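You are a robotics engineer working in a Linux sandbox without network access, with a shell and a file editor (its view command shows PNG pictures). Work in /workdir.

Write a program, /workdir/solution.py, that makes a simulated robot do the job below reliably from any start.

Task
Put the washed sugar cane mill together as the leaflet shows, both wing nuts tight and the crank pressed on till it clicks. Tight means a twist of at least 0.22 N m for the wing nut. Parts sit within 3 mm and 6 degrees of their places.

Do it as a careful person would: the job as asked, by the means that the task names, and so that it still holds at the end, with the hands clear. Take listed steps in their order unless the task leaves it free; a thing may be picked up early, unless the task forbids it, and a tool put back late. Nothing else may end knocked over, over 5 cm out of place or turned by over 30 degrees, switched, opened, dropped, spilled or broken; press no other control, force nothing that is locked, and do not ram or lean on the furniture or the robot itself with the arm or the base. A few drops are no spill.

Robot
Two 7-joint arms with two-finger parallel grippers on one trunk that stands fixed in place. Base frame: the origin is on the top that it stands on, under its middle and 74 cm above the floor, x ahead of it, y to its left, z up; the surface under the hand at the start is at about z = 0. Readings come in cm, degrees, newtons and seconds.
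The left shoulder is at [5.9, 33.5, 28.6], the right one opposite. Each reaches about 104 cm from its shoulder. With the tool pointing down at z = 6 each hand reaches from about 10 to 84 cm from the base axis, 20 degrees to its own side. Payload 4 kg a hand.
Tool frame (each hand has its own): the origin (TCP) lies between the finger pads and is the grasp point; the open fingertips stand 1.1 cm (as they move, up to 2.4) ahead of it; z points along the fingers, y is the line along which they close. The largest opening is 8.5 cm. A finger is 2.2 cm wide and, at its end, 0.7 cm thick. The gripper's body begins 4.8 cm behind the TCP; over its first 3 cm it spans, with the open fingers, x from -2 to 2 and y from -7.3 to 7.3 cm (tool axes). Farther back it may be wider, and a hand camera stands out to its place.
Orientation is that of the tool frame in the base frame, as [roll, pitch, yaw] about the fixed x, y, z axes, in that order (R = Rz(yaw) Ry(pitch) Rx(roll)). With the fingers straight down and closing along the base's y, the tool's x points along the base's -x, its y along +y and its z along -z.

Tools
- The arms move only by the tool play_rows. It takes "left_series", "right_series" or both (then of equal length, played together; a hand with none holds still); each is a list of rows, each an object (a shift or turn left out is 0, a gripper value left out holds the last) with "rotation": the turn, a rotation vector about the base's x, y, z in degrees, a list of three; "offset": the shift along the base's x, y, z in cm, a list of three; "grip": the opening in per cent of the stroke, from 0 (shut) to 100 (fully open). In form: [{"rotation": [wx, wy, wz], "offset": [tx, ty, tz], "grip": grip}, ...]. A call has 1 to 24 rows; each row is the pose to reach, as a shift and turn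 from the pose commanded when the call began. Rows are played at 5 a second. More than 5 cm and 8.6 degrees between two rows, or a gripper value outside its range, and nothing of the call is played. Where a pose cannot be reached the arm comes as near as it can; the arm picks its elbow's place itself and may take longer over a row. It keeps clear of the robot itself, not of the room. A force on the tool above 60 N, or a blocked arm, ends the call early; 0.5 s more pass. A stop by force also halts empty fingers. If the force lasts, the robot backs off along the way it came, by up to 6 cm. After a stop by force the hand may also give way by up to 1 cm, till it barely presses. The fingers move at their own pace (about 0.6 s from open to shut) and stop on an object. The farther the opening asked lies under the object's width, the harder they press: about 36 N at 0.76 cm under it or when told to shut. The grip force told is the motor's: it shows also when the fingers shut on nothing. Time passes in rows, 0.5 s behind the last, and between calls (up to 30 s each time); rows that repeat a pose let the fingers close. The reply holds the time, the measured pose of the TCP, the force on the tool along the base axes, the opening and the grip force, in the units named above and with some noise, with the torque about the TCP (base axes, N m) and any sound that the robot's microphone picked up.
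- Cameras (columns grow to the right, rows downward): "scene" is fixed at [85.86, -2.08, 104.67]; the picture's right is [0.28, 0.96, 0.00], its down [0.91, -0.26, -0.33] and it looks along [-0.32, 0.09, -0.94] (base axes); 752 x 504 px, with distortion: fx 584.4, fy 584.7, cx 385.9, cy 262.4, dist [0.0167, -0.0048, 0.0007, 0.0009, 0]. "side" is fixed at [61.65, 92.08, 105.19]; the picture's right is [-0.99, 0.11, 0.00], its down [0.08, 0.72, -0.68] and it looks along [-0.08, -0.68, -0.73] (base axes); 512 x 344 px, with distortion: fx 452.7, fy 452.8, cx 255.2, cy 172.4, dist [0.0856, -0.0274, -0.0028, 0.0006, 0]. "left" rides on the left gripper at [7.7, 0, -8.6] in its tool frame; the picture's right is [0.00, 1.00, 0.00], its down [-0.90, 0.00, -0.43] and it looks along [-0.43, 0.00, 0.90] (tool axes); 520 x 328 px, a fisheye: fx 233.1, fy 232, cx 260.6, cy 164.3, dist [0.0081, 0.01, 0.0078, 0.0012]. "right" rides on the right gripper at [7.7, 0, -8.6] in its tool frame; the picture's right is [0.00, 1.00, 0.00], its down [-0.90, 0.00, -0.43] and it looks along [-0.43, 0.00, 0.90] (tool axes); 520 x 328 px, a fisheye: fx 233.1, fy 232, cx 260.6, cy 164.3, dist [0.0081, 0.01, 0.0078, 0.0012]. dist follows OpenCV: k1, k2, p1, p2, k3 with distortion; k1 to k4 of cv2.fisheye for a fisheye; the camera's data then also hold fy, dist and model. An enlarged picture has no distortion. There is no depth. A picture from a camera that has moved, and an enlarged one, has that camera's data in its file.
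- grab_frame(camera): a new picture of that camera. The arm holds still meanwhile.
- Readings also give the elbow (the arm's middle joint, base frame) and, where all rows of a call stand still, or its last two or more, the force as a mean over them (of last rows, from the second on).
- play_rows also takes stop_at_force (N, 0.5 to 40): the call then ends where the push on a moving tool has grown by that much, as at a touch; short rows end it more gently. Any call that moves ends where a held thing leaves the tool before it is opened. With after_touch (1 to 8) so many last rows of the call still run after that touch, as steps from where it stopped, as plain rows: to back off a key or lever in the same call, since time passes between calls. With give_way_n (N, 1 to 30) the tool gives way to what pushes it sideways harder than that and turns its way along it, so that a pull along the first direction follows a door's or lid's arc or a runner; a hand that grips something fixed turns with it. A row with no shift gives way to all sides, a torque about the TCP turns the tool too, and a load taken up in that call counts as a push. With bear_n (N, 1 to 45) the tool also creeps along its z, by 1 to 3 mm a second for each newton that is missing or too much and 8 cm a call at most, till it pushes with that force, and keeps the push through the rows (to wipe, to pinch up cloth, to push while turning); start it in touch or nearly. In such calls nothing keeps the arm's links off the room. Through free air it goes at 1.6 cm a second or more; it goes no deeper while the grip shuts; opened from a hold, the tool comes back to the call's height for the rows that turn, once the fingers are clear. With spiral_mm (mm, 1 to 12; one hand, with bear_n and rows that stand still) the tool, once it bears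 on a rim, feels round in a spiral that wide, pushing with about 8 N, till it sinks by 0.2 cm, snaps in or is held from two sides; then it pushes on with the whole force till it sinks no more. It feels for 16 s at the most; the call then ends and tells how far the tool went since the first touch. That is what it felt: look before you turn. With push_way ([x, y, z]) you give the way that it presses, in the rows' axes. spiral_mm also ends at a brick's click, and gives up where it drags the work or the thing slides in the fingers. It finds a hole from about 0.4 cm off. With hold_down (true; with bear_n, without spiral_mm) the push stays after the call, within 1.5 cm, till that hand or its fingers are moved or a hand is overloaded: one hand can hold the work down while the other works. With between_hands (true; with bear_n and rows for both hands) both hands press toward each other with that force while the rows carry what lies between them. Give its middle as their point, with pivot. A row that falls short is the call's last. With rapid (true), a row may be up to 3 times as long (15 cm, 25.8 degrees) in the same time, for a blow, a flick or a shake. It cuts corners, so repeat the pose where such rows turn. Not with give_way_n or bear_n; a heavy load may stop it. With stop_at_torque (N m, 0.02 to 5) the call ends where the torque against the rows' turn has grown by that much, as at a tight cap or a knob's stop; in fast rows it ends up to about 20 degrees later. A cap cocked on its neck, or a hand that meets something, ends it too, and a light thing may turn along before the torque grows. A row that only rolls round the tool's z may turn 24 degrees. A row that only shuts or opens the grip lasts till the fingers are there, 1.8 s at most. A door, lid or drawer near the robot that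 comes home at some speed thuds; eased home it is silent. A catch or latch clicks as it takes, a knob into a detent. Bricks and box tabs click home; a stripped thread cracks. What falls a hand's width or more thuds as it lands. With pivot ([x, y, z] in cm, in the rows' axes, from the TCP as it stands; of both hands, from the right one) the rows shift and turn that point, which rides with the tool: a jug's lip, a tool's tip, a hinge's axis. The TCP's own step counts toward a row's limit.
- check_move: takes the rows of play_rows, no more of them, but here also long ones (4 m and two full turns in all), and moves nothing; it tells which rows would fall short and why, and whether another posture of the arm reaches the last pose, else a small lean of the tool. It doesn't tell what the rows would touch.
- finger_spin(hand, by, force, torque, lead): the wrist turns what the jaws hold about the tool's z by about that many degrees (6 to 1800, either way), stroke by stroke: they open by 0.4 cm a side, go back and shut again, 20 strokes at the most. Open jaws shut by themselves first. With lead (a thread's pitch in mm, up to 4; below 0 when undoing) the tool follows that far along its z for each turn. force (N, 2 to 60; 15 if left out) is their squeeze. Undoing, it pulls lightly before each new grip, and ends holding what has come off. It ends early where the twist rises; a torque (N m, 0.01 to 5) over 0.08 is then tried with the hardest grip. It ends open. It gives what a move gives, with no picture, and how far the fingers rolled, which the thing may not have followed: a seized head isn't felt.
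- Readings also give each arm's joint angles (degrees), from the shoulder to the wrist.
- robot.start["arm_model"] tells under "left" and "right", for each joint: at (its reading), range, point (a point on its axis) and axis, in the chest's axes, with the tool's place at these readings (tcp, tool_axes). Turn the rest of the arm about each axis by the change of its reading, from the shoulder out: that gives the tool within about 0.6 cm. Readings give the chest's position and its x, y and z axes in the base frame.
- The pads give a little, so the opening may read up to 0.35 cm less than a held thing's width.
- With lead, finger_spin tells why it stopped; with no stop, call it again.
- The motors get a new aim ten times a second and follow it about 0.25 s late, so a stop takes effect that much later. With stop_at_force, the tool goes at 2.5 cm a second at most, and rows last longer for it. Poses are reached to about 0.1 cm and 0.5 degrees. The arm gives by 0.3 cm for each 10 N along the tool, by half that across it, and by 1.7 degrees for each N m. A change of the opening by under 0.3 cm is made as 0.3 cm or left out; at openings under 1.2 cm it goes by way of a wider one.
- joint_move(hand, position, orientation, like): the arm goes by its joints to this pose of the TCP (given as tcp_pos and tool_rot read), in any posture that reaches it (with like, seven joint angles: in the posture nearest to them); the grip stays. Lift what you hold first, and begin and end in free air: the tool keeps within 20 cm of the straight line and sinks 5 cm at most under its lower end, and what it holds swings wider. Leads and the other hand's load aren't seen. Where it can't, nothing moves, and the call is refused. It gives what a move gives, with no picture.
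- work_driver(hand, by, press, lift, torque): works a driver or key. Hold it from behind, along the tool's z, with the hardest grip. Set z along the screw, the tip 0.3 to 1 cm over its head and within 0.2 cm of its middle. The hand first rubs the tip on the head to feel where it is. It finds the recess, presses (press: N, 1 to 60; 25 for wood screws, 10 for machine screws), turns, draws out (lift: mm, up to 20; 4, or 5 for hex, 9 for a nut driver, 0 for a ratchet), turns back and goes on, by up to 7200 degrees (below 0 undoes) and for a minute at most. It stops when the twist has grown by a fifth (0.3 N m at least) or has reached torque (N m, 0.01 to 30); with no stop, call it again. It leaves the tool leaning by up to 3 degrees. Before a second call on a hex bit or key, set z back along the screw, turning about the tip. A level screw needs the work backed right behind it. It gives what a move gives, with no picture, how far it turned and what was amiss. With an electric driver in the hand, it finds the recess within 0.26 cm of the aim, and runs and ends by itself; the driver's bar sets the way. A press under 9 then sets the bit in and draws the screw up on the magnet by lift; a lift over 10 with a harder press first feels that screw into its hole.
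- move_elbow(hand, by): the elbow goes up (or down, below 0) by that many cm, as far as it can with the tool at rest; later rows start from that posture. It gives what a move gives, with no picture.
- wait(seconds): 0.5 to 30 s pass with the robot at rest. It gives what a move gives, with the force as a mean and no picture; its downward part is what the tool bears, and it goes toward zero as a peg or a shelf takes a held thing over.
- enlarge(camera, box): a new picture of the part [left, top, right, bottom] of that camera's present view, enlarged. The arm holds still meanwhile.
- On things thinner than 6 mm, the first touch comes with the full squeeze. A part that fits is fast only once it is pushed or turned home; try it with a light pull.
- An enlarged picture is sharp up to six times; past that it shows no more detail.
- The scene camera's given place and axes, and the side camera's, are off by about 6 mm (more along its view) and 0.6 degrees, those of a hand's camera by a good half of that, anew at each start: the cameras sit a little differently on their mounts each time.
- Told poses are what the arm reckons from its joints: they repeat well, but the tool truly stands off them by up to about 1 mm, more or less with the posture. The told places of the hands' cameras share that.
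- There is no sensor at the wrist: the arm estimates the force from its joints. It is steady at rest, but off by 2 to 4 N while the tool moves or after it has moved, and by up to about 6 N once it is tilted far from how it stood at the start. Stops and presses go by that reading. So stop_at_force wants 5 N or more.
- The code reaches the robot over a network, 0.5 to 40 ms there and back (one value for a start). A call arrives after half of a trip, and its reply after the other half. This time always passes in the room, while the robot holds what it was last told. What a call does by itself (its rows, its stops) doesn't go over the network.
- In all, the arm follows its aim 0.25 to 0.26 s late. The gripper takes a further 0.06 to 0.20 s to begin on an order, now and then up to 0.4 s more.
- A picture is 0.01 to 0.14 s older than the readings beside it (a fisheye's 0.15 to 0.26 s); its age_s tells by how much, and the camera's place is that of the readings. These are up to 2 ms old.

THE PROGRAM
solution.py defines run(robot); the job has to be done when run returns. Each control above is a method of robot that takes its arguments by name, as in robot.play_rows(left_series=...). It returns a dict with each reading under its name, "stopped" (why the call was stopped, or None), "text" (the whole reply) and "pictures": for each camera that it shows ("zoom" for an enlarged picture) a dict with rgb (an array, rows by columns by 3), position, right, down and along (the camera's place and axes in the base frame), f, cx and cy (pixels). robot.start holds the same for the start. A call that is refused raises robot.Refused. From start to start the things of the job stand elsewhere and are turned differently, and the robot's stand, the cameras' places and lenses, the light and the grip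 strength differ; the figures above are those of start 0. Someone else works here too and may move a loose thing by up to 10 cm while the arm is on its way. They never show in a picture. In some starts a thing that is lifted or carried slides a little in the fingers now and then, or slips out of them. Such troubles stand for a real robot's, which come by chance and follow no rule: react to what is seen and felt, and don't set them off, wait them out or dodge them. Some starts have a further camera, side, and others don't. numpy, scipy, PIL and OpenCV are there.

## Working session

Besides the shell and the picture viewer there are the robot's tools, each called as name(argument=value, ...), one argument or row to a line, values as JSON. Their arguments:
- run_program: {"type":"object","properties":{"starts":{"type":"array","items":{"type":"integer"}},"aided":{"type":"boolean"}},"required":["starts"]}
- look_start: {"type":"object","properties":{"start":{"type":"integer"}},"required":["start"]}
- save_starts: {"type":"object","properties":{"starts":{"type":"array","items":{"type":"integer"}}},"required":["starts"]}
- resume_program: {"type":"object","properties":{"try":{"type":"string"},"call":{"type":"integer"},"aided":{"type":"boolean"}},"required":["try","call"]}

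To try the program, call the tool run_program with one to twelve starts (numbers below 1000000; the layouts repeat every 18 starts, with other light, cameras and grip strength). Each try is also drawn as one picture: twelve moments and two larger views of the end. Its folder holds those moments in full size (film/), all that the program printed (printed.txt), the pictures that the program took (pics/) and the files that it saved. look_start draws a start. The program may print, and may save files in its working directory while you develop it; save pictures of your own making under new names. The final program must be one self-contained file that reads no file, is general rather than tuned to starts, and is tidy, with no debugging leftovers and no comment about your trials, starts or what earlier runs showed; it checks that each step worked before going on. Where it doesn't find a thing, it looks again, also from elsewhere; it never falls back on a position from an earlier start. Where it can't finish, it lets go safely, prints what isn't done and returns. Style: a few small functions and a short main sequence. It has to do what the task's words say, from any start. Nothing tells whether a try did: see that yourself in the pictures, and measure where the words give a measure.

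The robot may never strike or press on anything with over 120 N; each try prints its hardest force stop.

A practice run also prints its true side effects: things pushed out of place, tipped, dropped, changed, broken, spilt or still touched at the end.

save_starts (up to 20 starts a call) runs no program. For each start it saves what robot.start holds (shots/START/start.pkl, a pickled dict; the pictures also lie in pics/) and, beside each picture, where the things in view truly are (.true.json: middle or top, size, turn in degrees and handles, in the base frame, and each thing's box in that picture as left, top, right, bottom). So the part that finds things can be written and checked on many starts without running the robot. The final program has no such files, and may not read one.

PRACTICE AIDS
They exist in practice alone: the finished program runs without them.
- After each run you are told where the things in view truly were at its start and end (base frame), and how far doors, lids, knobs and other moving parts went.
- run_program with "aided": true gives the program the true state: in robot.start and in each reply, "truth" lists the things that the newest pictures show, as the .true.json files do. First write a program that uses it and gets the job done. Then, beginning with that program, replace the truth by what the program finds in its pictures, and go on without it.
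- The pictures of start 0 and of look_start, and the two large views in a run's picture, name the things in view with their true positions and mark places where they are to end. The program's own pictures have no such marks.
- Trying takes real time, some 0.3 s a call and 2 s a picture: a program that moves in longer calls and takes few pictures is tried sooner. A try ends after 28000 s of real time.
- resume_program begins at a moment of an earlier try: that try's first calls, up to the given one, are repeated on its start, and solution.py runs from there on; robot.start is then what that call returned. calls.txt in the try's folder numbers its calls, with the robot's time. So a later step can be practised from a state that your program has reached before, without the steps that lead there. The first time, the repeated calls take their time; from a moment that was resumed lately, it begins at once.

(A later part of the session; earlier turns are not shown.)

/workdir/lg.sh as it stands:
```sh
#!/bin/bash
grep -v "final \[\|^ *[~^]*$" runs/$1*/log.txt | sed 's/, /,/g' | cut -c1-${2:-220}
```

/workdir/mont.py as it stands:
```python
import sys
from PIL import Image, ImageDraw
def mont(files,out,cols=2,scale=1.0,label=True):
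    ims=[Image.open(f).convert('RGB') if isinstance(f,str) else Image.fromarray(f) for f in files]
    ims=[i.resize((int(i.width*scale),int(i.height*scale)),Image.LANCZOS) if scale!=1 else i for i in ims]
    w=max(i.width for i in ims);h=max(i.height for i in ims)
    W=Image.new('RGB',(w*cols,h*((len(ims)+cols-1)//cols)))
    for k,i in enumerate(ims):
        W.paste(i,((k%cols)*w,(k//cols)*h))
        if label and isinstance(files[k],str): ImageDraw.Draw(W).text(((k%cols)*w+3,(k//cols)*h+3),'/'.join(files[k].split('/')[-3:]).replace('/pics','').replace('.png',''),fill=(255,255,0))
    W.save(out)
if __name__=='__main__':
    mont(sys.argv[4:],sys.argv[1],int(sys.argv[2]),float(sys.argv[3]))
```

```bash
cd /workdir; ./lg.sh 052_start125 230 | sed -n '/CHECKPOINT plate/,$p' | grep -a -v move_elbow | head -90
```

```text
[431 590s] CHECKPOINT plate
[439 595s] sightings wing nut [(2.7,0.82),(2.69,0.8),(1.05,0.24),(0.91,0.18),(0.8,0.17),(0.77,0.15)] err [-0.06,-0.0,-0.0] yaw 7.4/7.0 tilt 90.0/90 (call 439)
[439 618s] plan wing nut left grip 7 final False pick [-1.0,33.0,132.0,-4.0,27.0,-5.0] put [-59.0,60.0,62.0,14.0,59.0,83.0] [44.56,-18.97,0.76]
[444 625s]    <genexpr> ['wing nut'] moved [0.01,0.04,0.1,-0.1,-0.2,-0.0] share 0.73 fig 105 err [-0.02,-0.01,0.1] yaw 7.4/7.0 tilt 89.8/90 (call 444)
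[444 625s]    <genexpr> ['wing nut'] moved [0.01,0.04,0.1,37.5,-0.2,0.0] share 0.73 fig 106 err [-0.02,-0.01,0.1] yaw 7.4/7.0 tilt 89.8/90 (call 444)
[444 625s]    grasp ['wing nut'] moved [0.01,-0.07,-0.08,-0.4,0.0,0.1] share 0.79 fig 107 err [-0.08,-0.03,0.02] yaw 7.4/7.0 tilt 89.8/90 (call 444)
[447 627s]    shut to 2.13 [1.9,-1.0,-0.3]
[448 628s] taken wing nut width 2.13 force 42.6 [1.8,-1.5,-1.5] in hand [-0.56,-0.0,0.09,0.0,18.2,0.0]
[455 641s] let go at [-11.79,14.0,1.05,84.1,55.4,78.3] z 1.07 force [0.9,-1.9,4.1]
[469 652s] sightings wing nut [(2.67,0.76),(2.57,0.69),(2.55,0.7),(1.74,0.36),(1.3,0.29),(1.03,0.25)] err [-0.06,-0.07,0.01] yaw -149.0/-148.0 tilt 89.2/90 (call 469)
[469 653s] plan wing nut right grip 99 final True pick [21.0,39.0,114.0,2.0,27.0,-101.0] put [-11.0,67.0,84.0,41.0,82.0,-159.0] [44.75,-19.69,0.31]
[476 657s]    <genexpr> ['wing nut'] moved [-0.01,0.03,-0.02,15.6,0.4,0.1] share 0.69 fig 109 err [-0.08,-0.09,-0.01] yaw -148.9/-148.0 tilt 89.6/90 (call 476)
[476 658s]    <genexpr> ['wing nut'] moved [-0.01,0.03,-0.02,21.8,0.3,0.2] share 0.69 fig 110 err [-0.08,-0.09,-0.01] yaw -148.9/-148.0 tilt 89.5/90 (call 476)
[476 658s]    grasp ['wing nut'] moved [-0.05,-0.0,-0.08,-0.2,0.6,0.3] share 0.76 fig 111 err [-0.05,-0.14,-0.09] yaw -148.8/-148.0 tilt 90.2/90 (call 476)
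[479 660s]    shut to 3.51 [-1.1,1.9,7.8]
[480 661s] ELBOW right 17.9 g [-7.0,58.0,93.0,38.0,69.0,-156.0] [39.0,-54.0,45.0]
[481 662s] PRINT fit_part: the wing nut has left the fingers
[487 664s] sightings wing nut [] 
[492 668s] sightings wing nut [(3.02,0.87),(2.94,0.84),(2.26,0.62),(2.24,0.73),(2.2,0.62),(2.07,0.62)] err [0.09,0.1,0.06] yaw 107.8/107.0 tilt 90.0/90 (call 492)
[497 671s] sightings wing nut [(2.5,0.65),(2.49,0.64),(2.3,0.56),(2.0,0.42),(1.98,0.42),(1.75,0.39)] err [0.07,-0.04,0.04] yaw 105.5/107.0 tilt 90.2/90 (call 497)
[502 685s] sightings wing nut [(2.54,0.66),(2.48,0.63),(2.33,0.64),(2.31,0.63),(2.3,0.63),(2.3,0.64),(2.3,0.63),(2.29,0.63),(2.28,0.64),(2.28,0.53),(2.27,0.63),(2.27,0.63),(2.18,0.58),(2.18,0.59),(2.18,0.59),(2.17,0.58),(2.17,0.58
[502 700s] plan wing nut right grip 12 final False pick [14.0,40.0,111.0,-0.0,29.0,28.0] put [12.0,49.0,86.0,0.0,45.0,-18.0] [58.44,-22.97,1.56]
[510 712s]    <genexpr> ['wing nut'] moved [-0.02,-0.01,0.01,3.0,-0.7,0.5] share 0.53 fig 113 err [0.04,-0.03,0.1] yaw 106.8/107.0 tilt 89.3/90 (call 510)
[510 713s]    <genexpr> ['wing nut'] moved [-0.02,-0.01,0.0,-41.5,-0.8,-0.1] share 0.48 fig 114 err [0.03,-0.03,0.09] yaw 106.5/107.0 tilt 89.3/90 (call 510)
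[510 713s]    grasp ['wing nut'] moved [-0.06,0.02,-0.1,1.0,0.7,-0.4] share 0.79 fig 115 err [-0.03,-0.03,0.0] yaw 106.7/107.0 tilt 90.0/90 (call 510)
[513 715s]    shut to 3.27 [1.6,1.6,4.9]
[514 715s] taken wing nut width 3.27 force 43.0 [0.8,0.4,0.5] in hand [-0.24,-0.42,0.16,-16.2,9.4,-0.0]
[515 717s]     play_rows stopped in row 5 (right hand): the held thing left the tool; the commanded pose is now the measured one
[515 717s] PRINT fit_part: the wing nut has left the fingers
[520 720s] sightings wing nut [(0.79,0.29),(0.75,0.24),(0.73,0.25),(0.67,0.28),(0.63,0.2),(0.48,0.24)] err [1.07,-0.58,0.7] yaw -163.3/-24.0 tilt 49.2/134 (call 520)
[525 733s] sightings wing nut [(1.1,0.37),(0.9,0.27),(0.82,0.29),(0.72,0.21),(0.72,0.24),(0.68,0.22),(0.67,0.23),(0.65,0.22),(0.58,0.21),(0.56,0.31),(0.55,0.23),(0.54,0.31),(0.52,0.25),(0.48,0.19),(0.45,0.24),(0.37,0.24),(0.35,0.3
[530 739s] sightings wing nut [(1.73,0.61),(1.65,0.69),(1.61,0.54),(1.59,0.57),(1.43,0.53),(1.43,0.51)] err [-0.33,-0.54,0.51] yaw -145.8/-24.0 tilt 179.9/134 (call 530)
[535 742s] sightings wing nut [(1.0,0.31),(0.97,0.26),(0.96,0.29),(0.93,0.29),(0.73,0.22),(0.71,0.2)] err [0.46,-0.65,0.71] yaw -152.8/-24.0 tilt 48.5/134 (call 535)
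[540 753s] sightings wing nut [(1.23,0.72),(1.2,0.7),(0.88,0.2),(0.87,0.29),(0.74,0.23),(0.74,0.14),(0.73,0.2),(0.7,0.13),(0.7,0.29),(0.69,0.15),(0.66,0.37),(0.65,0.37),(0.64,0.42),(0.61,0.26),(0.55,0.17),(0.54,0.11),(0.53,0.27),(
[551 778s] sightings wing nut [(1.26,0.47),(1.25,0.49),(1.18,0.45),(1.06,0.36),(1.0,0.37),(0.97,0.36)] err [-0.33,-0.3,0.7] yaw 40.5/-24.0 tilt 49.2/134 (call 551)
[556 785s] sightings wing nut [(1.07,0.33),(0.94,0.29),(0.81,0.23),(0.79,0.21),(0.78,0.23),(0.62,0.22)] err [-0.52,-0.62,0.7] yaw 44.8/-24.0 tilt 49.1/134 (call 556)
[561 796s] sightings wing nut [(1.21,0.7),(1.21,0.7),(0.89,0.26),(0.79,0.22),(0.72,0.16),(0.72,0.17),(0.68,0.18),(0.58,0.26),(0.55,0.27),(0.55,0.23),(0.4,0.32),(0.38,0.28),(0.32,0.23),(0.27,0.18),(0.17,0.21),(0.16,0.21),(0.16,0.26
[568 806s] sightings wing nut [(1.31,0.43),(1.31,0.41),(1.3,0.43),(1.26,0.41),(1.24,0.36),(1.12,0.31)] err [-19.04,2.6,-0.29] yaw 155.9/86.0 tilt 49.0/90 (call 226)
[578 815s] sightings wing nut [(0.72,0.19),(0.58,0.11),(0.51,0.13),(0.51,0.13),(0.49,0.11),(0.47,0.09)] err [-20.38,3.23,-0.29] yaw 140.6/86.0 tilt 49.0/90 (call 226)
[586 858s] sightings wing nut [(1.81,0.67),(1.55,0.6),(1.47,0.63),(1.38,0.56),(1.34,0.61),(1.2,0.53)] err [0.58,-0.22,0.7] yaw -162.6/-24.0 tilt 49.0/134 (call 586)
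[591 862s] sightings wing nut [(1.07,0.34),(0.97,0.22),(0.93,0.32),(0.93,0.28),(0.8,0.27),(0.71,0.22)] err [-0.25,-0.06,0.52] yaw 44.8/-24.0 tilt 179.9/134 (call 591)
[596 872s] sightings wing nut [(1.36,0.78),(1.34,0.77),(0.87,0.23),(0.8,0.18),(0.69,0.18),(0.68,0.23),(0.68,0.19),(0.62,0.19),(0.59,0.24),(0.54,0.16),(0.54,0.31),(0.53,0.25),(0.41,0.25),(0.36,0.25),(0.33,0.27),(0.32,0.24),(0.31,0.
[596 904s] PRINT fit_part: no hand has a grip for the wing nut
[601 916s] sightings wing nut [(1.21,0.38),(1.04,0.33),(0.98,0.34),(0.92,0.33),(0.83,0.25),(0.73,0.23)] err [-0.31,-0.04,0.52] yaw 44.8/-24.0 tilt 179.1/134 (call 601)
[606 927s] sightings wing nut [(1.35,0.77),(1.34,0.77),(1.34,0.77),(0.88,0.24),(0.86,0.28),(0.85,0.25),(0.77,0.18),(0.73,0.19),(0.7,0.26),(0.69,0.21),(0.64,0.15),(0.59,0.32),(0.5,0.26),(0.45,0.24),(0.3,0.26),(0.22,0.22),(0.19,0.22
[606 959s] PRINT fit_part: no hand has a grip for the wing nut
[611 972s] sightings wing nut [(1.11,0.37),(1.03,0.33),(1.01,0.33),(0.84,0.29),(0.77,0.24),(0.61,0.21)] err [-0.31,-0.05,0.52] yaw 44.7/-24.0 tilt 178.7/134 (call 611)
[616 984s] sightings wing nut [(1.45,0.82),(1.45,0.82),(1.44,0.82),(1.01,0.22),(0.97,0.25),(0.89,0.23),(0.81,0.23),(0.79,0.19),(0.63,0.19),(0.58,0.31),(0.57,0.15),(0.34,0.24),(0.33,0.25),(0.28,0.2),(0.27,0.25),(0.23,0.26),(0.07,0.
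[616 1016s] PRINT fit_part: no hand has a grip for the wing nut
[621 1031s] sightings wing nut [(1.25,0.39),(1.02,0.35),(0.9,0.28),(0.85,0.24),(0.83,0.24),(0.66,0.21)] err [-0.3,-0.03,0.52] yaw 44.7/-24.0 tilt 178.8/134 (call 621)
[626 1042s] sightings wing nut [(1.41,0.8),(1.4,0.8),(1.4,0.8),(0.85,0.24),(0.8,0.19),(0.78,0.25),(0.78,0.22),(0.68,0.19),(0.66,0.17),(0.61,0.32),(0.57,0.25),(0.37,0.24),(0.33,0.24),(0.33,0.26),(0.32,0.27),(0.31,0.25),(0.3,0.29),(
[626 1075s] PRINT fit_part: no hand has a grip for the wing nut
[631 1087s] sightings wing nut [(1.19,0.39),(0.98,0.34),(0.95,0.32),(0.83,0.26),(0.81,0.23),(0.74,0.25)] err [-0.32,-0.03,0.51] yaw 44.7/-24.0 tilt 178.9/134 (call 631)
[636 1098s] sightings wing nut [(1.38,0.79),(1.35,0.78),(1.34,0.77),(1.12,0.35),(0.86,0.22),(0.84,0.23),(0.83,0.28),(0.79,0.19),(0.73,0.18),(0.73,0.21),(0.65,0.16),(0.52,0.31),(0.39,0.25),(0.38,0.27),(0.3,0.28),(0.29,0.26),(0.28,0
[636 1130s] PRINT fit_part: no hand has a grip for the wing nut
[641 1141s] sightings wing nut [(1.16,0.38),(1.1,0.4),(1.01,0.34),(0.93,0.31),(0.83,0.26),(0.65,0.22)] err [-0.36,-0.09,-0.29] yaw 44.7/-24.0 tilt 178.7/134 (call 641)
[646 1151s] sightings wing nut [(1.41,0.81),(1.41,0.8),(1.4,0.8),(1.4,0.8),(0.99,0.3),(0.88,0.26),(0.74,0.22),(0.71,0.18),(0.7,0.2),(0.61,0.32),(0.59,0.15),(0.35,0.29),(0.31,0.23),(0.3,0.19),(0.28,0.23),(0.23,0.23),(0.21,0.26),(0.
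[646 1182s] PRINT fit_part: no hand has a grip for the wing nut
[651 1191s] sightings wing nut [(1.18,0.39),(0.98,0.28),(0.92,0.33),(0.85,0.23),(0.79,0.23),(0.67,0.22)] err [-0.28,-0.03,0.52] yaw 44.8/-24.0 tilt 179.1/134 (call 651)
[656 1202s] sightings wing nut [(0.93,0.57),(0.93,0.57),(0.93,0.56),(0.89,0.23),(0.82,0.22),(0.79,0.17),(0.75,0.21),(0.67,0.19),(0.65,0.18),(0.62,0.16),(0.62,0.33),(0.51,0.23),(0.29,0.25),(0.28,0.21),(0.24,0.2),(0.21,0.24),(0.15,0
[661 1207s] sightings wing nut [(1.7,0.69),(1.51,0.63),(1.45,0.6),(1.23,0.53),(1.15,0.55),(1.07,0.44)] err [-0.4,-0.52,0.51] yaw -148.4/-24.0 tilt 179.8/134 (call 661)
[666 1210s] sightings wing nut [(0.98,0.28),(0.89,0.25),(0.87,0.25),(0.83,0.22),(0.79,0.2),(0.68,0.26)] err [0.23,-0.42,0.7] yaw 168.7/-24.0 tilt 49.2/134 (call 666)
[671 1222s] sightings wing nut [(1.3,0.75),(1.3,0.75),(1.3,0.75),(0.95,0.26),(0.81,0.21),(0.72,0.19),(0.7,0.17),(0.63,0.17),(0.51,0.14),(0.43,0.24),(0.38,0.22),(0.37,0.25),(0.28,0.25),(0.25,0.22),(0.24,0.26),(0.21,0.24),(0.18,0.24
[683 1245s] sightings wing nut [(1.24,0.46),(1.18,0.47),(1.1,0.4),(1.03,0.36),(0.86,0.36),(0.49,0.01)] err [-0.32,-0.32,0.7] yaw 40.0/-24.0 tilt 49.2/134 (call 683)
[688 1252s] sightings wing nut [(1.05,0.32),(0.91,0.22),(0.9,0.26),(0.79,0.21),(0.77,0.25),(0.77,0.23)] err [-0.48,-0.62,0.71] yaw 45.3/-24.0 tilt 48.9/134 (call 688)
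[693 1264s] sightings wing nut [(0.95,0.18),(0.94,0.2),(0.84,0.24),(0.84,0.18),(0.84,0.21),(0.82,0.25),(0.82,0.51),(0.74,0.2),(0.74,0.14),(0.73,0.46),(0.72,0.46),(0.6,0.13),(0.43,0.13),(0.42,0.24),(0.34,0.18),(0.31,0.23),(0.3,0.19
[700 1274s] sightings wing nut [(1.37,0.39),(1.36,0.43),(1.33,0.41),(1.21,0.34),(1.19,0.39),(1.12,0.33)] err [-16.88,10.84,-0.49] yaw -20.8/86.0 tilt 180.0/90 (call 226)
[707 1281s] sightings wing nut [(1.97,0.65),(1.96,0.61),(1.84,0.64),(1.71,0.67),(1.5,0.55),(1.39,0.62)] err [0.61,-0.15,0.71] yaw 176.5/-24.0 tilt 49.1/134 (call 707)
[712 1284s] sightings wing nut [(1.08,0.34),(0.95,0.27),(0.93,0.34),(0.84,0.25),(0.83,0.24),(0.77,0.22)] err [-0.48,-0.61,0.7] yaw 43.6/-24.0 tilt 49.0/134 (call 712)
[717 1297s] sightings wing nut [(1.37,0.78),(1.37,0.78),(1.36,0.78),(0.83,0.21),(0.77,0.22),(0.76,0.2),(0.71,0.2),(0.65,0.14),(0.46,0.15),(0.41,0.26),(0.4,0.13),(0.34,0.23),(0.31,0.26),(0.28,0.25),(0.26,0.21),(0.26,0.23),(0.25,0.2
[717 1331s] PRINT fit_part: no hand has a grip for the wing nut
[722 1341s] sightings wing nut [(1.14,0.42),(0.93,0.32),(0.9,0.26),(0.8,0.24),(0.79,0.25),(0.71,0.21)] err [-0.21,0.06,0.52] yaw 44.7/-24.0 tilt 178.9/134 (call 722)
[727 1352s] sightings wing nut [(0.92,0.24),(0.85,0.52),(0.82,0.51),(0.82,0.24),(0.82,0.51),(0.81,0.19),(0.8,0.5),(0.78,0.19),(0.71,0.2),(0.68,0.22),(0.68,0.18),(0.61,0.33),(0.47,0.24),(0.45,0.26),(0.44,0.27),(0.35,0.24),(0.35,0.2
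[732 1357s] sightings wing nut [(1.7,0.69),(1.55,0.63),(1.45,0.59),(1.41,0.55),(1.36,0.56),(1.13,0.47)] err [-0.43,-0.55,0.51] yaw -150.0/-24.0 tilt 179.7/134 (call 732)
[737 1360s] sightings wing nut [(1.01,0.33),(0.95,0.28),(0.88,0.24),(0.86,0.25),(0.82,0.22),(0.6,0.24)] err [-0.31,-0.15,0.52] yaw 44.7/-24.0 tilt 179.9/134 (call 737)
[742 1372s] sightings wing nut [(1.3,0.75),(1.3,0.75),(0.89,0.18),(0.86,0.23),(0.8,0.21),(0.72,0.2),(0.71,0.19),(0.71,0.21),(0.7,0.23),(0.69,0.19),(0.54,0.26),(0.45,0.21),(0.33,0.12),(0.29,0.25),(0.25,0.28),(0.22,0.22),(0.11,0.25)
[754 1394s] sightings wing nut [(1.21,0.47),(1.11,0.4),(1.05,0.43),(1.02,0.35),(0.93,0.36),(0.43,0.01)] err [0.56,0.09,0.51] yaw -15.9/-24.0 tilt 179.8/134 (call 754)
[759 1401s] sightings wing nut [(0.98,0.26),(0.8,0.24),(0.77,0.3),(0.75,0.23),(0.74,0.27),(0.49,0.27)] err [-0.51,-0.68,0.71] yaw 49.9/-24.0 tilt 49.0/134 (call 759)
[764 1414s] sightings wing nut [(1.03,0.26),(0.9,0.22),(0.83,0.52),(0.82,0.51),(0.82,0.51),(0.79,0.23),(0.71,0.13),(0.7,0.27),(0.7,0.45),(0.63,0.24),(0.57,0.14),(0.57,0.13),(0.48,0.19),(0.43,0.29),(0.35,0.26),(0.22,0.17),(0.16,0.1
[771 1424s] sightings wing nut [(1.36,0.41),(1.3,0.44),(1.29,0.43),(1.29,0.39),(1.27,0.37),(1.24,0.39)] err [-18.83,3.14,-0.48] yaw 178.6/86.0 tilt 179.8/90 (call 226)
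[776 1430s] ELBOW right 15.9 go [64.0,44.0,103.0,69.0,41.0,-128.0] [32.0,-13.0,54.0]
[781 1434s] sightings wing nut [(0.83,0.24),(0.77,0.18),(0.65,0.14),(0.47,0.1),(0.41,0.1),(-0.15,0.1)] err [-22.14,4.07,-0.29] yaw 146.0/86.0 tilt 49.0/90 (call 226)
[789 1475s] sightings wing nut [(1.49,0.55),(1.43,0.57),(1.33,0.56),(1.22,0.52),(1.17,0.48),(0.43,0.21)] err [-0.78,-0.37,-0.09] yaw 45.5/-24.0 tilt 49.0/134 (call 789)
[795 1479s] sightings wing nut [(1.25,0.41),(1.03,0.34),(1.0,0.31),(0.89,0.29),(0.59,0.21),(0.53,0.24)] err [-0.35,-0.05,0.51] yaw 44.7/-24.0 tilt 178.4/134 (call 795)
[800 1490s] sightings wing nut [(0.95,0.58),(0.94,0.57),(0.93,0.56),(0.89,0.23),(0.79,0.22),(0.73,0.21),(0.72,0.17),(0.67,0.26),(0.57,0.16),(0.54,0.24),(0.49,0.17),(0.49,0.29),(0.38,0.25),(0.32,0.21),(0.2,0.21),(0.2,0.26),(0.15,0.
[813 1648s] sightings wing nut [(1.11,0.41),(0.86,0.24),(0.82,0.21),(0.75,0.21),(0.75,0.2),(0.26,0.43)] err [-16.07,4.19,-0.3] yaw -151.2/86.0 tilt 49.0/90 (call 226)
[824 1673s] sightings wing nut [(0.71,0.15),(0.67,0.12),(0.56,0.14),(0.49,0.09),(0.42,0.09),(0.41,0.08)] err [-17.86,3.03,-0.29] yaw 170.2/86.0 tilt 49.0/90 (call 226)
[830 1685s] sightings wing nut [(0.57,0.08),(0.56,0.07),(0.49,0.08),(0.46,0.09),(0.42,0.07),(0.4,0.08),(0.33,0.08),(0.19,0.1),(0.18,0.08),(0.12,0.11),(0.1,0.09),(0.1,0.07),(-0.11,0.08),(-0.19,0.04),(-0.22,0.07),(-0.25,0.09),(-0.26
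[836 1697s] sightings wing nut [(1.23,0.39),(0.91,0.32),(0.8,0.28),(0.77,0.28),(0.74,0.23),(0.68,0.2)] err [-38.9,-18.54,0.01] yaw 146.1/-134.0 tilt 49.0/43 (call 480)
[844 1704s] sightings wing nut [] 
```

```bash
cd /workdir; ./lg.sh 052_start128 220 | sed -n '72,106p' | cut -c1-200; ls runs/052_start128/d01[4-9]*; cat figs.py
```

```text
[142 270s] PRINT fit_part: the sieve has left the fingers
[147 273s] sightings sieve [(2.61,0.86),(1.69,0.6),(1.22,0.42),(0.83,0.33),(0.61,0.24),(0.56,0.27)] err [-0.16,0.35,-0.7] yaw -47.3/132.0 tilt 0.0/12 (call 147)
[147 274s] plan sieve right grip 0 final True pick [25.0,55.0,67.0,0.0,58.0,72.0] put [37.0,46.0,83.0,-0.0,51.0,88.0] [49.55,-0.2,1.82]
[152 277s]    <genexpr> ['sieve'] moved [0.0,-0.0,-0.0,-0.0,-0.0,-0.0] share 0.21 fig 26 err [-0.16,0.35,-0.7] yaw -47.3/132.0 tilt 0.0/12 (call 152)
[152 277s]    <genexpr> ['sieve'] moved [0.0,-0.0,-0.0,-0.0,-0.0,-0.0] share 0.21 fig 27 err [-0.16,0.35,-0.7] yaw -47.3/132.0 tilt 0.0/12 (call 152)
[152 277s]    grasp ['sieve'] moved [-0.15,-0.08,-0.0,-0.0,0.0,0.3] share 0.63 fig 28 err [-0.31,0.27,-0.7] yaw -47.0/132.0 tilt 0.0/12 (call 152)
[155 279s]    shut to 0.26 [-0.7,2.5,0.4]
[157 280s]    held sieve moved [-0.0,0.0,0.0] [0.04,-0.01,-0.0] fig 29 toolerr [-0.43,0.01,0.69] bias 0.0 err [-0.33,0.34,-0.69] yaw -46.9/133.0 tilt 0.1/12 (call 157)
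[158 281s]     play_rows stopped in row 4 (right hand): the held thing left the tool; the commanded pose is now the measured one
[158 281s] PRINT fit_part: the sieve has left the fingers
[163 284s] sightings sieve [(2.65,0.8),(2.04,0.68),(1.88,0.59),(1.31,0.39),(0.86,0.32),(0.63,0.3)] err [-0.29,0.36,-0.7] yaw -46.7/133.0 tilt 0.0/12 (call 163)
[163 285s] plan sieve right grip 0 final True pick [25.0,55.0,68.0,0.0,58.0,72.0] put [37.0,46.0,83.0,-0.0,51.0,88.0] [49.55,-0.2,1.82]
[168 288s]    <genexpr> ['sieve'] moved [0.15,-0.13,0.0,0.0,-0.0,0.5] share 0.75 fig 31 err [-0.14,0.22,-0.7] yaw -46.2/133.0 tilt 0.0/12 (call 168)
[168 289s]    <genexpr> ['sieve'] moved [0.15,-0.13,0.0,0.0,-0.0,0.5] share 0.75 fig 32 err [-0.14,0.22,-0.7] yaw -46.2/133.0 tilt 0.0/12 (call 168)
[168 289s]    grasp ['sieve'] moved [0.01,0.01,-0.0,0.0,-0.0,-0.0] share 0.73 fig 33 err [-0.13,0.23,-0.7] yaw -46.2/133.0 tilt 0.0/12 (call 168)
[171 290s]    shut to 0.26 [-2.8,0.7,1.1]
[173 292s]    held sieve moved [-0.0,0.0,0.0] [0.13,-0.01,-0.0] fig 34 toolerr [-0.23,-0.04,0.66] bias 0.06 err [-0.13,0.28,-0.65] yaw -46.1/133.0 tilt 0.1/12 (call 170)
[174 292s] taken sieve width 0.26 force 36.9 [-1.2,0.5,-1.0] in hand [0.13,-0.01,-0.0,-0.0,0.0,0.0]
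[178 296s]    see_frame ['frame'] moved [0.09,-0.05,-0.02,-0.1,-0.1,-0.2] share 0.87 fig 35 
[178 296s]    held sieve moved [0.1,0.0,0.0] [0.0,0.01,0.0] fig 36 toolerr [-0.11,-0.02,0.61] bias 0.06 err [-0.06,0.1,-0.61] yaw -51.2/129.0 tilt 0.2/12 (call 178)
[181 299s]    see_frame ['frame'] moved [-0.09,0.08,-0.01,-0.0,0.0,0.3] share 0.77 fig 37 
[181 299s]    held sieve moved [0.0,0.0,-0.0] [0.0,-0.0,0.0] fig 38 toolerr [-0.23,-0.01,0.68] bias 0.06 err [-0.04,0.18,-0.58] yaw -51.0/129.0 tilt 0.1/12 (call 179)
[184 301s]    see_frame ['frame'] moved [-0.01,0.02,-0.02,-0.0,0.0,0.0] share 0.78 fig 39 
[184 301s]    held sieve moved [0.0,0.0,-0.0] [0.0,-0.0,0.0] fig 40 toolerr [-0.23,-0.01,0.69] bias 0.06 err [-0.04,0.18,-0.69] yaw -51.0/129.0 tilt 0.1/12 (call 182)
[186 303s]     play_rows stopped in row 6 (right hand): FORCE
[188 304s]     play_rows stopped in row 2 (right hand): FORCE
[188 304s] let go at [-0.01,-3.78,2.17,-0.3,-0.5,-179.9] z 2.15 force [-0.6,2.5,1.4]
[192 308s]    seen_in ['sieve'] moved [-0.03,0.09,0.04,-0.6,-0.0,0.4] share 0.76 fig 41 err [-0.18,0.14,-0.78] yaw -50.5/129.0 tilt 0.6/15 (call 192)
[192 308s] CHECKPOINT sieve
[200 315s] sightings lower roller [(1.81,0.49),(0.97,0.28),(0.95,0.29),(0.88,0.22),(0.82,0.19),(0.56,0.28)] err [0.05,-0.11,-0.04] yaw 135.3/-135.0 tilt 1.4/90 (call 200)
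[205 324s] sightings lower roller [(1.83,0.5),(1.12,0.48),(1.05,0.24),(1.04,0.25),(1.04,0.24),(1.02,0.47),(1.02,0.24),(1.01,0.25),(1.0,0.24),(1.0,0.24),(0.96,0.23),(0.92,0.5),(0.91,0.5),(0.91,0.5),(0.
[205 325s] plan lower roller left grip 1 final True pick [-12.0,35.0,136.0,-45.0,31.0,75.0] put [-52.0,44.0,87.0,16.0,50.0,-12.0] [43.71,-4.9,6.33]
[210 330s]    <genexpr> ['lower roller'] moved [0.01,-0.0,-0.01,-0.9,0.0,0.1] share 0.51 fig 43 err [0.08,-0.08,-0.06] yaw 136.0/-135.0 tilt 3.1/90 (call 210)
[210 331s]    <genexpr> ['lower roller'] moved [0.01,-0.0,-0.01,-3.0,-0.0,0.1] share 0.51 fig 44 err [0.08,-0.07,-0.06] yaw 136.0/-135.0 tilt 0.8/90 (call 210)
[210 331s]    grasp ['lower roller'] moved [0.01,0.0,-0.01,0.0,0.0,0.0] share 0.6 fig 45 err [0.07,-0.07,-0.06] yaw 136.0/-135.0 tilt 0.8/90 (call 210)
runs/052_start128/d0140_024_held.jpg
runs/052_start128/d0147_025_inspect.jpg
runs/052_start128/d0152_026_<genexpr>.jpg
runs/052_start128/d0152_027_<genexpr>.jpg
runs/052_start128/d0152_028_grasp.jpg
runs/052_start128/d0157_029_held.jpg
runs/052_start128/d0163_030_inspect.jpg
runs/052_start128/d0168_031_<genexpr>.jpg
runs/052_start128/d0168_032_<genexpr>.jpg
runs/052_start128/d0168_033_grasp.jpg
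runs/052_start128/d0173_034_held.jpg
runs/052_start128/d0178_035_see_frame.jpg
runs/052_start128/d0178_036_held.jpg
runs/052_start128/d0181_037_see_frame.jpg
runs/052_start128/d0181_038_held.jpg
runs/052_start128/d0184_039_see_frame.jpg
runs/052_start128/d0184_040_held.jpg
runs/052_start128/d0192_041_seen_in.jpg
import sys,glob
from mont import mont
import cv2,numpy as np
run=glob.glob(f'runs/{sys.argv[1]}*')[0]; ims=[]
for n in sys.argv[4:]:
    im=cv2.imread(glob.glob(f'{run}/d*_{int(n):03d}_*.jpg')[0])[...,::-1]
    for k in range(0,im.shape[1],520):
        p=np.ascontiguousarray(im[:520,k:k+520]); cv2.putText(p,n,(4,18),0,.6,(255,255,0),1); ims.append(p)
mont(ims,'/tmp/a.png',int(sys.argv[2]),float(sys.argv[3]))
```

```bash
cd /workdir; cat src/b_shapes.py
```

```text
# ---------------------------------------------------------------- the shapes of the things

SIDES = (-1, 1)
AXIS_Y = 3.77
PAN_Y = -0.25
POST_X = 5.21
STUDS = [(side * POST_X, AXIS_Y - side * 1.91) for side in SIDES]
BOARD_TOP = 0.8
CARD = shift(y=-9.5, z=0.3) @ turn(X * 60)


def frame_shape():
    """The origin is under the middle of the base; x runs along the rollers and y to the back."""
    sharp, smooth = [], [box((-7.5, 7.5), (-9.25, 9.25), (0.3, 1.3), 0.22)]
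    for side, stud in zip(SIDES, STUDS):
        post = (side * 4.32, side * 6.1)
        for half in SIDES:
            def y(*offsets):
                return [AXIS_Y + half * offset for offset in offsets]
            smooth.append(box(post, y(1.22, 2.8), (1.3, 13.0), 0.13))
            sharp += [box(side * POST_X + face * np.array([0.33, 0.89]), y(0.84, 1.36), (1.3, 13.0)) for face in SIDES]
            smooth.append(prism(list(zip(y(0.84, 0.73, 0.73, 0.84), (6.37, 5.95, 1.3, 1.3))), 0, post))
            smooth.append(prism(list(zip(y(0.73, 0.42, 0.42, 0.73), (5.95, 5.64, 1.3, 1.3))), 0, post))
            smooth.append(prism(list(zip(y(0.42, 0.0, 0.0, 0.42), (5.64, 5.53, 1.3, 1.3))), 0, post))
        smooth.append(prism([(AXIS_Y + half * reach, z) for half in SIDES for reach, z in ((4.6, 1.25), (2.8, 5.3))],
                            0, post))
        smooth.append(lathe([(12.9, 0.3), (15.1, 0.3), (15.2, 0.2)], 2, stud, 16))
        smooth.append(box((-2.92, 2.92), (PAN_Y + side * 7.7, PAN_Y + side * 8.3), (1.2, 2.08), 0.08))
        smooth.append(box((side * 4.3, side * 4.9), (-7.2, -4.8), (1.2, 2.08), 0.08))
    return Shape(sharp, smooth, spacing=0.25)


def pan_shape():
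    outer, inner = rounded(4.1, 7.5, 0.83), rounded(4.0, 7.4, 0.73)
    walls = [prism([outer[k - 1], outer[k], inner[k], inner[k - 1]], 2, (0.4, 2.2)) for k in range(len(outer))]
    ribs = [box((side * 3.35, side * 4.05), (-3.5 + half * 0.21, -3.5 + half * 0.49), (0.3, 2.2))
            for side in SIDES for half in SIDES]
    floor = np.vstack([prism(outer, 2, (0.41,)), prism(rounded(3.75, 7.15, 0.5), 2, (0.0,))])
    return Shape(walls + ribs, [floor], spacing=0.2)


def sieve_shape():
    """Its lowest row of holes tells which way is down."""
    holes = [(circle((x, side * 0.15, 0.55), 0.17, 1), side * Y) for x in np.linspace(-2.6, 2.6, 9) for side in SIDES]
    return Shape([box((-3.7, 3.7), (-0.15, 0.15), (0.0, 4.2))], marks=holes, spacing=0.1)


def roller_shape(radius, *shaft):
    return Shape([], [lathe([(-4.08, radius), (4.08, radius)], 0), *(lathe(piece, 0) for piece in shaft)], spacing=0.2)


def drive_shape():
    """The long end of the shaft tells this roller from the other, so its edges count more."""
    shape = roller_shape(1.98, [(-6.3, 0.75), (7.38, 0.75)], [(7.3, 0.58), (8.9, 0.58), (9.08, 0.45)])
    shape.edges[shape.edges[:, 0] > 6.6, -1] *= 4
    return shape


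def block_shape():
    across = np.linspace(-1, 1, 7)
    hollow = list(zip(across * 0.61, 1.6 - 0.27 * (1 - across ** 2)))
    slices = [prism([(y, end * z) for y, z in pair for end in SIDES], 0, (-0.9, 0.9)) for pair in zip(hollow, hollow[1:])]
    cheeks = [box((-0.9, 0.9), (side * 0.58, side * 0.8), (-1.6, 1.6), 0.07) for side in SIDES]
    ribs = [box((-0.29, 0.29), (side * 0.65, side * 1.19), (-1.6, 1.6), 0.07) for side in SIDES]
    return Shape([], slices + cheeks + ribs, spacing=0.08)


def plate_shape():
    """The holes tell which face is up, so they count more."""
    lugs = [box((side * 4.4, side * 6.0), (-0.75, 0.75), (-1.5, 0.1)) for side in SIDES]
    holes = [(circle((x, y - AXIS_Y, 0.4 + 0.4 * side), 0.4, 2), side * Z) for x, y in STUDS for side in SIDES]
    shape = Shape([box((-6.6, 6.6), (-2.8, 2.8), (0.0, 0.8)), *lugs], marks=holes, spacing=0.2)
    shape.edges[shape.edges[:, 12] == MARK, -1] *= 3
    return shape


def nut_shape():
    wing = [(0.55, 0.23), (1.11, 0.42), (1.79, 1.41), (1.8, 1.62), (1.74, 2.02), (1.61, 2.18), (1.43, 2.23),
            (0.94, 2.13), (0.5, 1.2)]
    wings = [prism([(side * x, z) for x, z in wing], 1, (-0.175, 0.175)) for side in SIDES]
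    return Shape([lathe([(0.0, 0.76), (1.23, 0.76)]), *wings], spacing=0.06)


def crank_shape():
    """The origin is the mouth of the bore, x is its axis and the arm hangs along -z."""
    hub = lathe([(0.0, 1.2), (0.1, 1.3), (2.13, 1.3), (2.23, 1.2)], 0)
    handle = lathe([(2.13, 0.75), (2.33, 1.05), (2.68, 1.3), (8.1, 1.3), (8.45, 1.1), (8.65, 0.75)], 0, (0.0, -7.5))
    return Shape([], [hub, box((1.2, 2.02), (-0.88, 0.88), (-8.33, 0.0), 0.25), handle], spacing=0.15)


def board_shape(half_x, half_y, top, chocks, pegs=()):
    """A board with small chocks and pegs on it that reach up to top."""
    chocks = [box((x - 0.6, x + 0.6), (y - 0.38, y + 0.38), (0.7, top)) for x, y in chocks]
    pegs = [lathe([(0.7, 0.3), (top, 0.3)], 2, peg, 6) for peg in pegs]
    return Shape([box((-half_x, half_x), (-half_y, half_y), (0.0, BOARD_TOP))], chocks + pegs, spacing=0.5)


def leaflet_shape():
    return Shape([apply(CARD, box((-21, 21), (0, 30), (-0.3, 0))), box((-20, 20), (-9.2, 9.65), (0.0, 0.2))], spacing=0.7)


# ---------------------------------------------------------------- the shapes of the robot

WRIST = Shape([lathe([(-9.8, 3.75), (-12.0, 3.8), (-14.0, 4.6), (-36.0, 4.8)], sides=12),
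               box((-5.5, -2.0), (-2, 2), (-11.7, -7.7)),
               prism([(6.3, -9.4), (9.0, -8.2), (10.1, -10.5), (7.3, -11.9), (3.5, -13.0), (3.5, -11.5)], 1, (-1.4, 1.4)),
               box((3.5, 8.3), (-4.6, 4.6), (-16.2, -13.9))], spacing=0.6)
# The upper arm's shape leaves out the shoulder, which stays put, and widens, since the elbow wanders aside.
UPPER_ARM = Shape([np.vstack([lathe([(11.0, 5.7)], sides=8) * [1, 1.4, 1], lathe([(42.0, 7.0)], sides=8) * [1, 1.7, 1]])],
                  spacing=1.5)
FOREARM = Shape([lathe([(0.0, 5.5), (34.0, 5.5)], sides=8)], spacing=1.5)
COLUMN = Shape([lathe([(0.0, 5.0), (16.0, 5.0), (28.0, 6.5), (33.0, 5.0)], sides=10)], spacing=1.5)
MAST = Shape([box((-12, 5), (-4.5, 4.5), (0, 12)), lathe([(0.0, 3.5), (90.0, 3.5)], sides=8)], spacing=1.5)


def fingertip(width):
    """How far the fingertips stand ahead of the TCP at this opening."""
    return np.sqrt(5.75 ** 2 - (width / 2 - 0.57) ** 2) - 3.3


@functools.lru_cache(None)
def fingers_shape(width):
    half, tip = width / 2, fingertip(width)
    knuckle = np.array([5.5 + 0.7 * width / 8.5, -6.4 - 2.4 * width / 8.5])

    def link(a, b, half_x):
        return prism([end + (y, z) for end in map(np.array, (a, b)) for y, z in rounded(0.6, 0.6, 0.55)[::2]], 0,
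                     (-half_x, half_x))

    finger = [box((-1.1, 1.1), (half, half + 0.7), (tip - 3.75, tip)),
              prism([(half + 0.6, tip - 0.4), (half + 1.3, tip - 1.5), (half + 1.3, tip - 4.2), (half + 0.6, tip - 4.2)],
                    0, (-0.75, 0.75)),
              link((half + 0.65, tip - 4.3), (1.32, -7.75), 1.95),
              link((half + 0.65, tip - 4.3), (half + 2.45, tip - 4.9), 1.35),
              link((half + 2.45, tip - 4.9), knuckle, 1.35),
              link(knuckle, (3.0, -8.6), 1.35)]
    palm = prism([(-2.2, -5.0), (2.2, -5.0), (4.2, -8.3), (3.75, -10), (-3.75, -10), (-4.2, -8.3)], 0, (-2, 2))
    return Shape([*(solid * [1, side, 1] for solid in finger for side in SIDES), palm], spacing=0.4)


def gripper(pose, width):
    """The fingers and the wrist at this pose and opening, as a list of (shape, pose)."""
    return [(fingers_shape(round(float(np.clip(width, 0, 8.5)), 1)), pose), (WRIST, pose)]


# ---------------------------------------------------------------- the kinds of things

UPRIGHT = 0 * Z
TILTS = [tilt * apply(turn(Z * 360 * k / count), X) for tilt in range(0, 181, 20)
         for count in [max(1, round(18 * np.sin(np.radians(tilt))))] for k in range(count)]


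class Kind:
    """A kind of thing: its shape, its colours, the ways it rests and the turns that leave it the same.

    wobble is by how many degrees it may be off a rest; rolls is the axis that it rolls about when it lies;
    stands are the ways to set it down, if these aren't just its rests. Slants are all the ways it may lie
    when it leans on something low.
    """

    def __init__(self, name, shape, colours, rests=(UPRIGHT,), same=(), wobble=0.01, rolls=None, stands=None):
        self.name, self.shape, self.colours, self.wobble, self.rolls = name, shape, colours.split(), wobble, rolls
        self.same = [np.eye(4)] + [turn(rotvec) for rotvec in same]
        self.rests, self.stands, slants = ([grounded(shape, turn(rotvec) @ shift(*-shape.centre)) for rotvec in rotvecs]
                                           for rotvecs in (rests, stands or rests, TILTS))
        self.slants = [pose for pose in slants if self.middle(pose)[2] < self.middle(self.rests[0])[2] + 1.3]

    def middle(self, pose):
        return apply(pose, self.shape.centre)

    def can_roll(self, pose):
        return self.rolls is not None and abs(pose[2, :3] @ self.rolls) < 0.3

    def level(self, pose):
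        """The pose of a lying round thing without its roll."""
        if not self.can_roll(pose):
            return pose
        up = pose[2, :3]
        return pose @ turn(self.rolls * -np.degrees(np.arctan(up @ np.roll(self.rolls, 1) / (up @ np.roll(self.rolls, 2)))))

    def variants(self, pose):
        """The poses in which the thing is as good as at this one."""
        return [self.level(pose) @ same for same in self.same]

    def nearest(self, pose, like):
        """The variant of a pose that is turned most like another pose."""
        return min(self.variants(pose), key=lambda variant: gap(variant, like)[1])

    def gap(self, a, b):
        """Distance and angle between two poses of this kind."""
        return gap(self.nearest(a, self.level(b)), self.level(b))


ROLLS = [X * 12, X * -12, X * 25, X * -25]
FRAME = Kind('frame', frame_shape(), 'blue')
LEAFLET = Kind('leaflet', leaflet_shape(), 'light')
WIDE_BOARD = Kind('wide board', board_shape(13, 12, 1.8, itertools.product((2.9, 8.1), (-8.1, -6.9))), 'dark', same=[Z * 180])
LONG_BOARD = Kind('long board', board_shape(11.5, 15, 1.6, itertools.product((-3.9, 2.1), (2.0, 5.4, 9.4, 12.9)),
                                            [(7.6, -3.8), (7.6, -10.8)]), 'dark', same=[Z * 180])
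PAN = Kind('juice pan', pan_shape(), 'light', wobble=2)
SIEVE = Kind('sieve', sieve_shape(), 'light', [UPRIGHT, X * 90], [Z * 180], stands=[X * 90])
LOWER = Kind('lower roller', roller_shape(1.95, [(-6.3, 0.75), (6.3, 0.75)]), 'light', same=[Z * 180, *ROLLS], rolls=X)
DRIVE = Kind('drive roller', drive_shape(), 'light', same=ROLLS, rolls=X)
BLOCK = Kind('bearing block', block_shape(), 'warm', [UPRIGHT, Y * 90, X * 90, rotvec_of(turn(Y * 32) @ turn(X * 90))],
             np.eye(3) * 180, 0.3, stands=[UPRIGHT, Y * 90, X * 90])
PLATE = Kind('top plate', plate_shape(), 'blue', [UPRIGHT, X * 36, X * 90, X * 180], [Z * 180], 2, stands=[UPRIGHT])
NUT = Kind('wing nut', nut_shape(), 'light', [UPRIGHT, X * 90, X * 121, X * 180, Y * 49], [Z * 180], 1, Z, [UPRIGHT, X * 90])
CRANK = Kind('crank', crank_shape(), 'blue warm', [X * 90, X * -90, Y * -80.3], wobble=1)
BOARDS = (LONG_BOARD, WIDE_BOARD)
PARTS = (PLATE, CRANK, BLOCK, BLOCK, PAN, DRIVE, LOWER, NUT, NUT, SIEVE)
```

```bash
cd /workdir; python3 figs.py 052_start128 4 0.8 25 28 29 30 34 36 40 41
```

```text
(no output)
```

View /tmp/a.png

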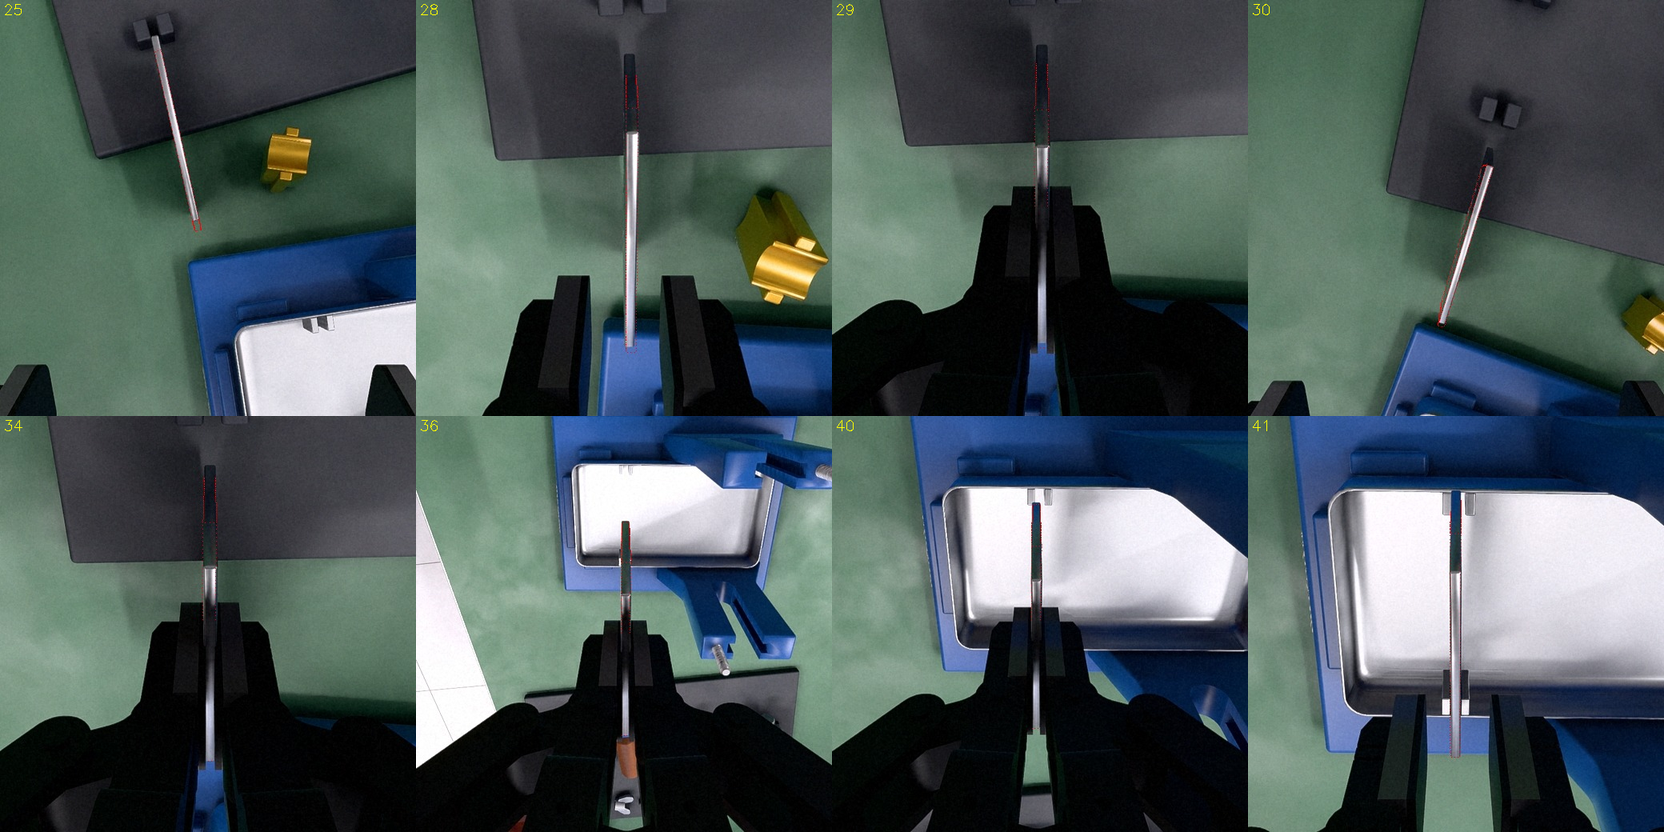

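```bash
cd /workdir; ls runs/052_start125/ | grep -a -E "^d0(4[6-9]|5|60)" | tr '\n' ' '; python3 figs.py 052_start125 4 0.8 111 112 115 116 117
```

```text
d0469_108_inspect.jpg d0476_109_<genexpr>.jpg d0476_110_<genexpr>.jpg d0476_111_grasp.jpg d0502_112_inspect.jpg d0510_113_<genexpr>.jpg d0510_114_<genexpr>.jpg d0510_115_grasp.jpg d0596_116_inspect.jpg d0606_117_inspect.jpg 
```

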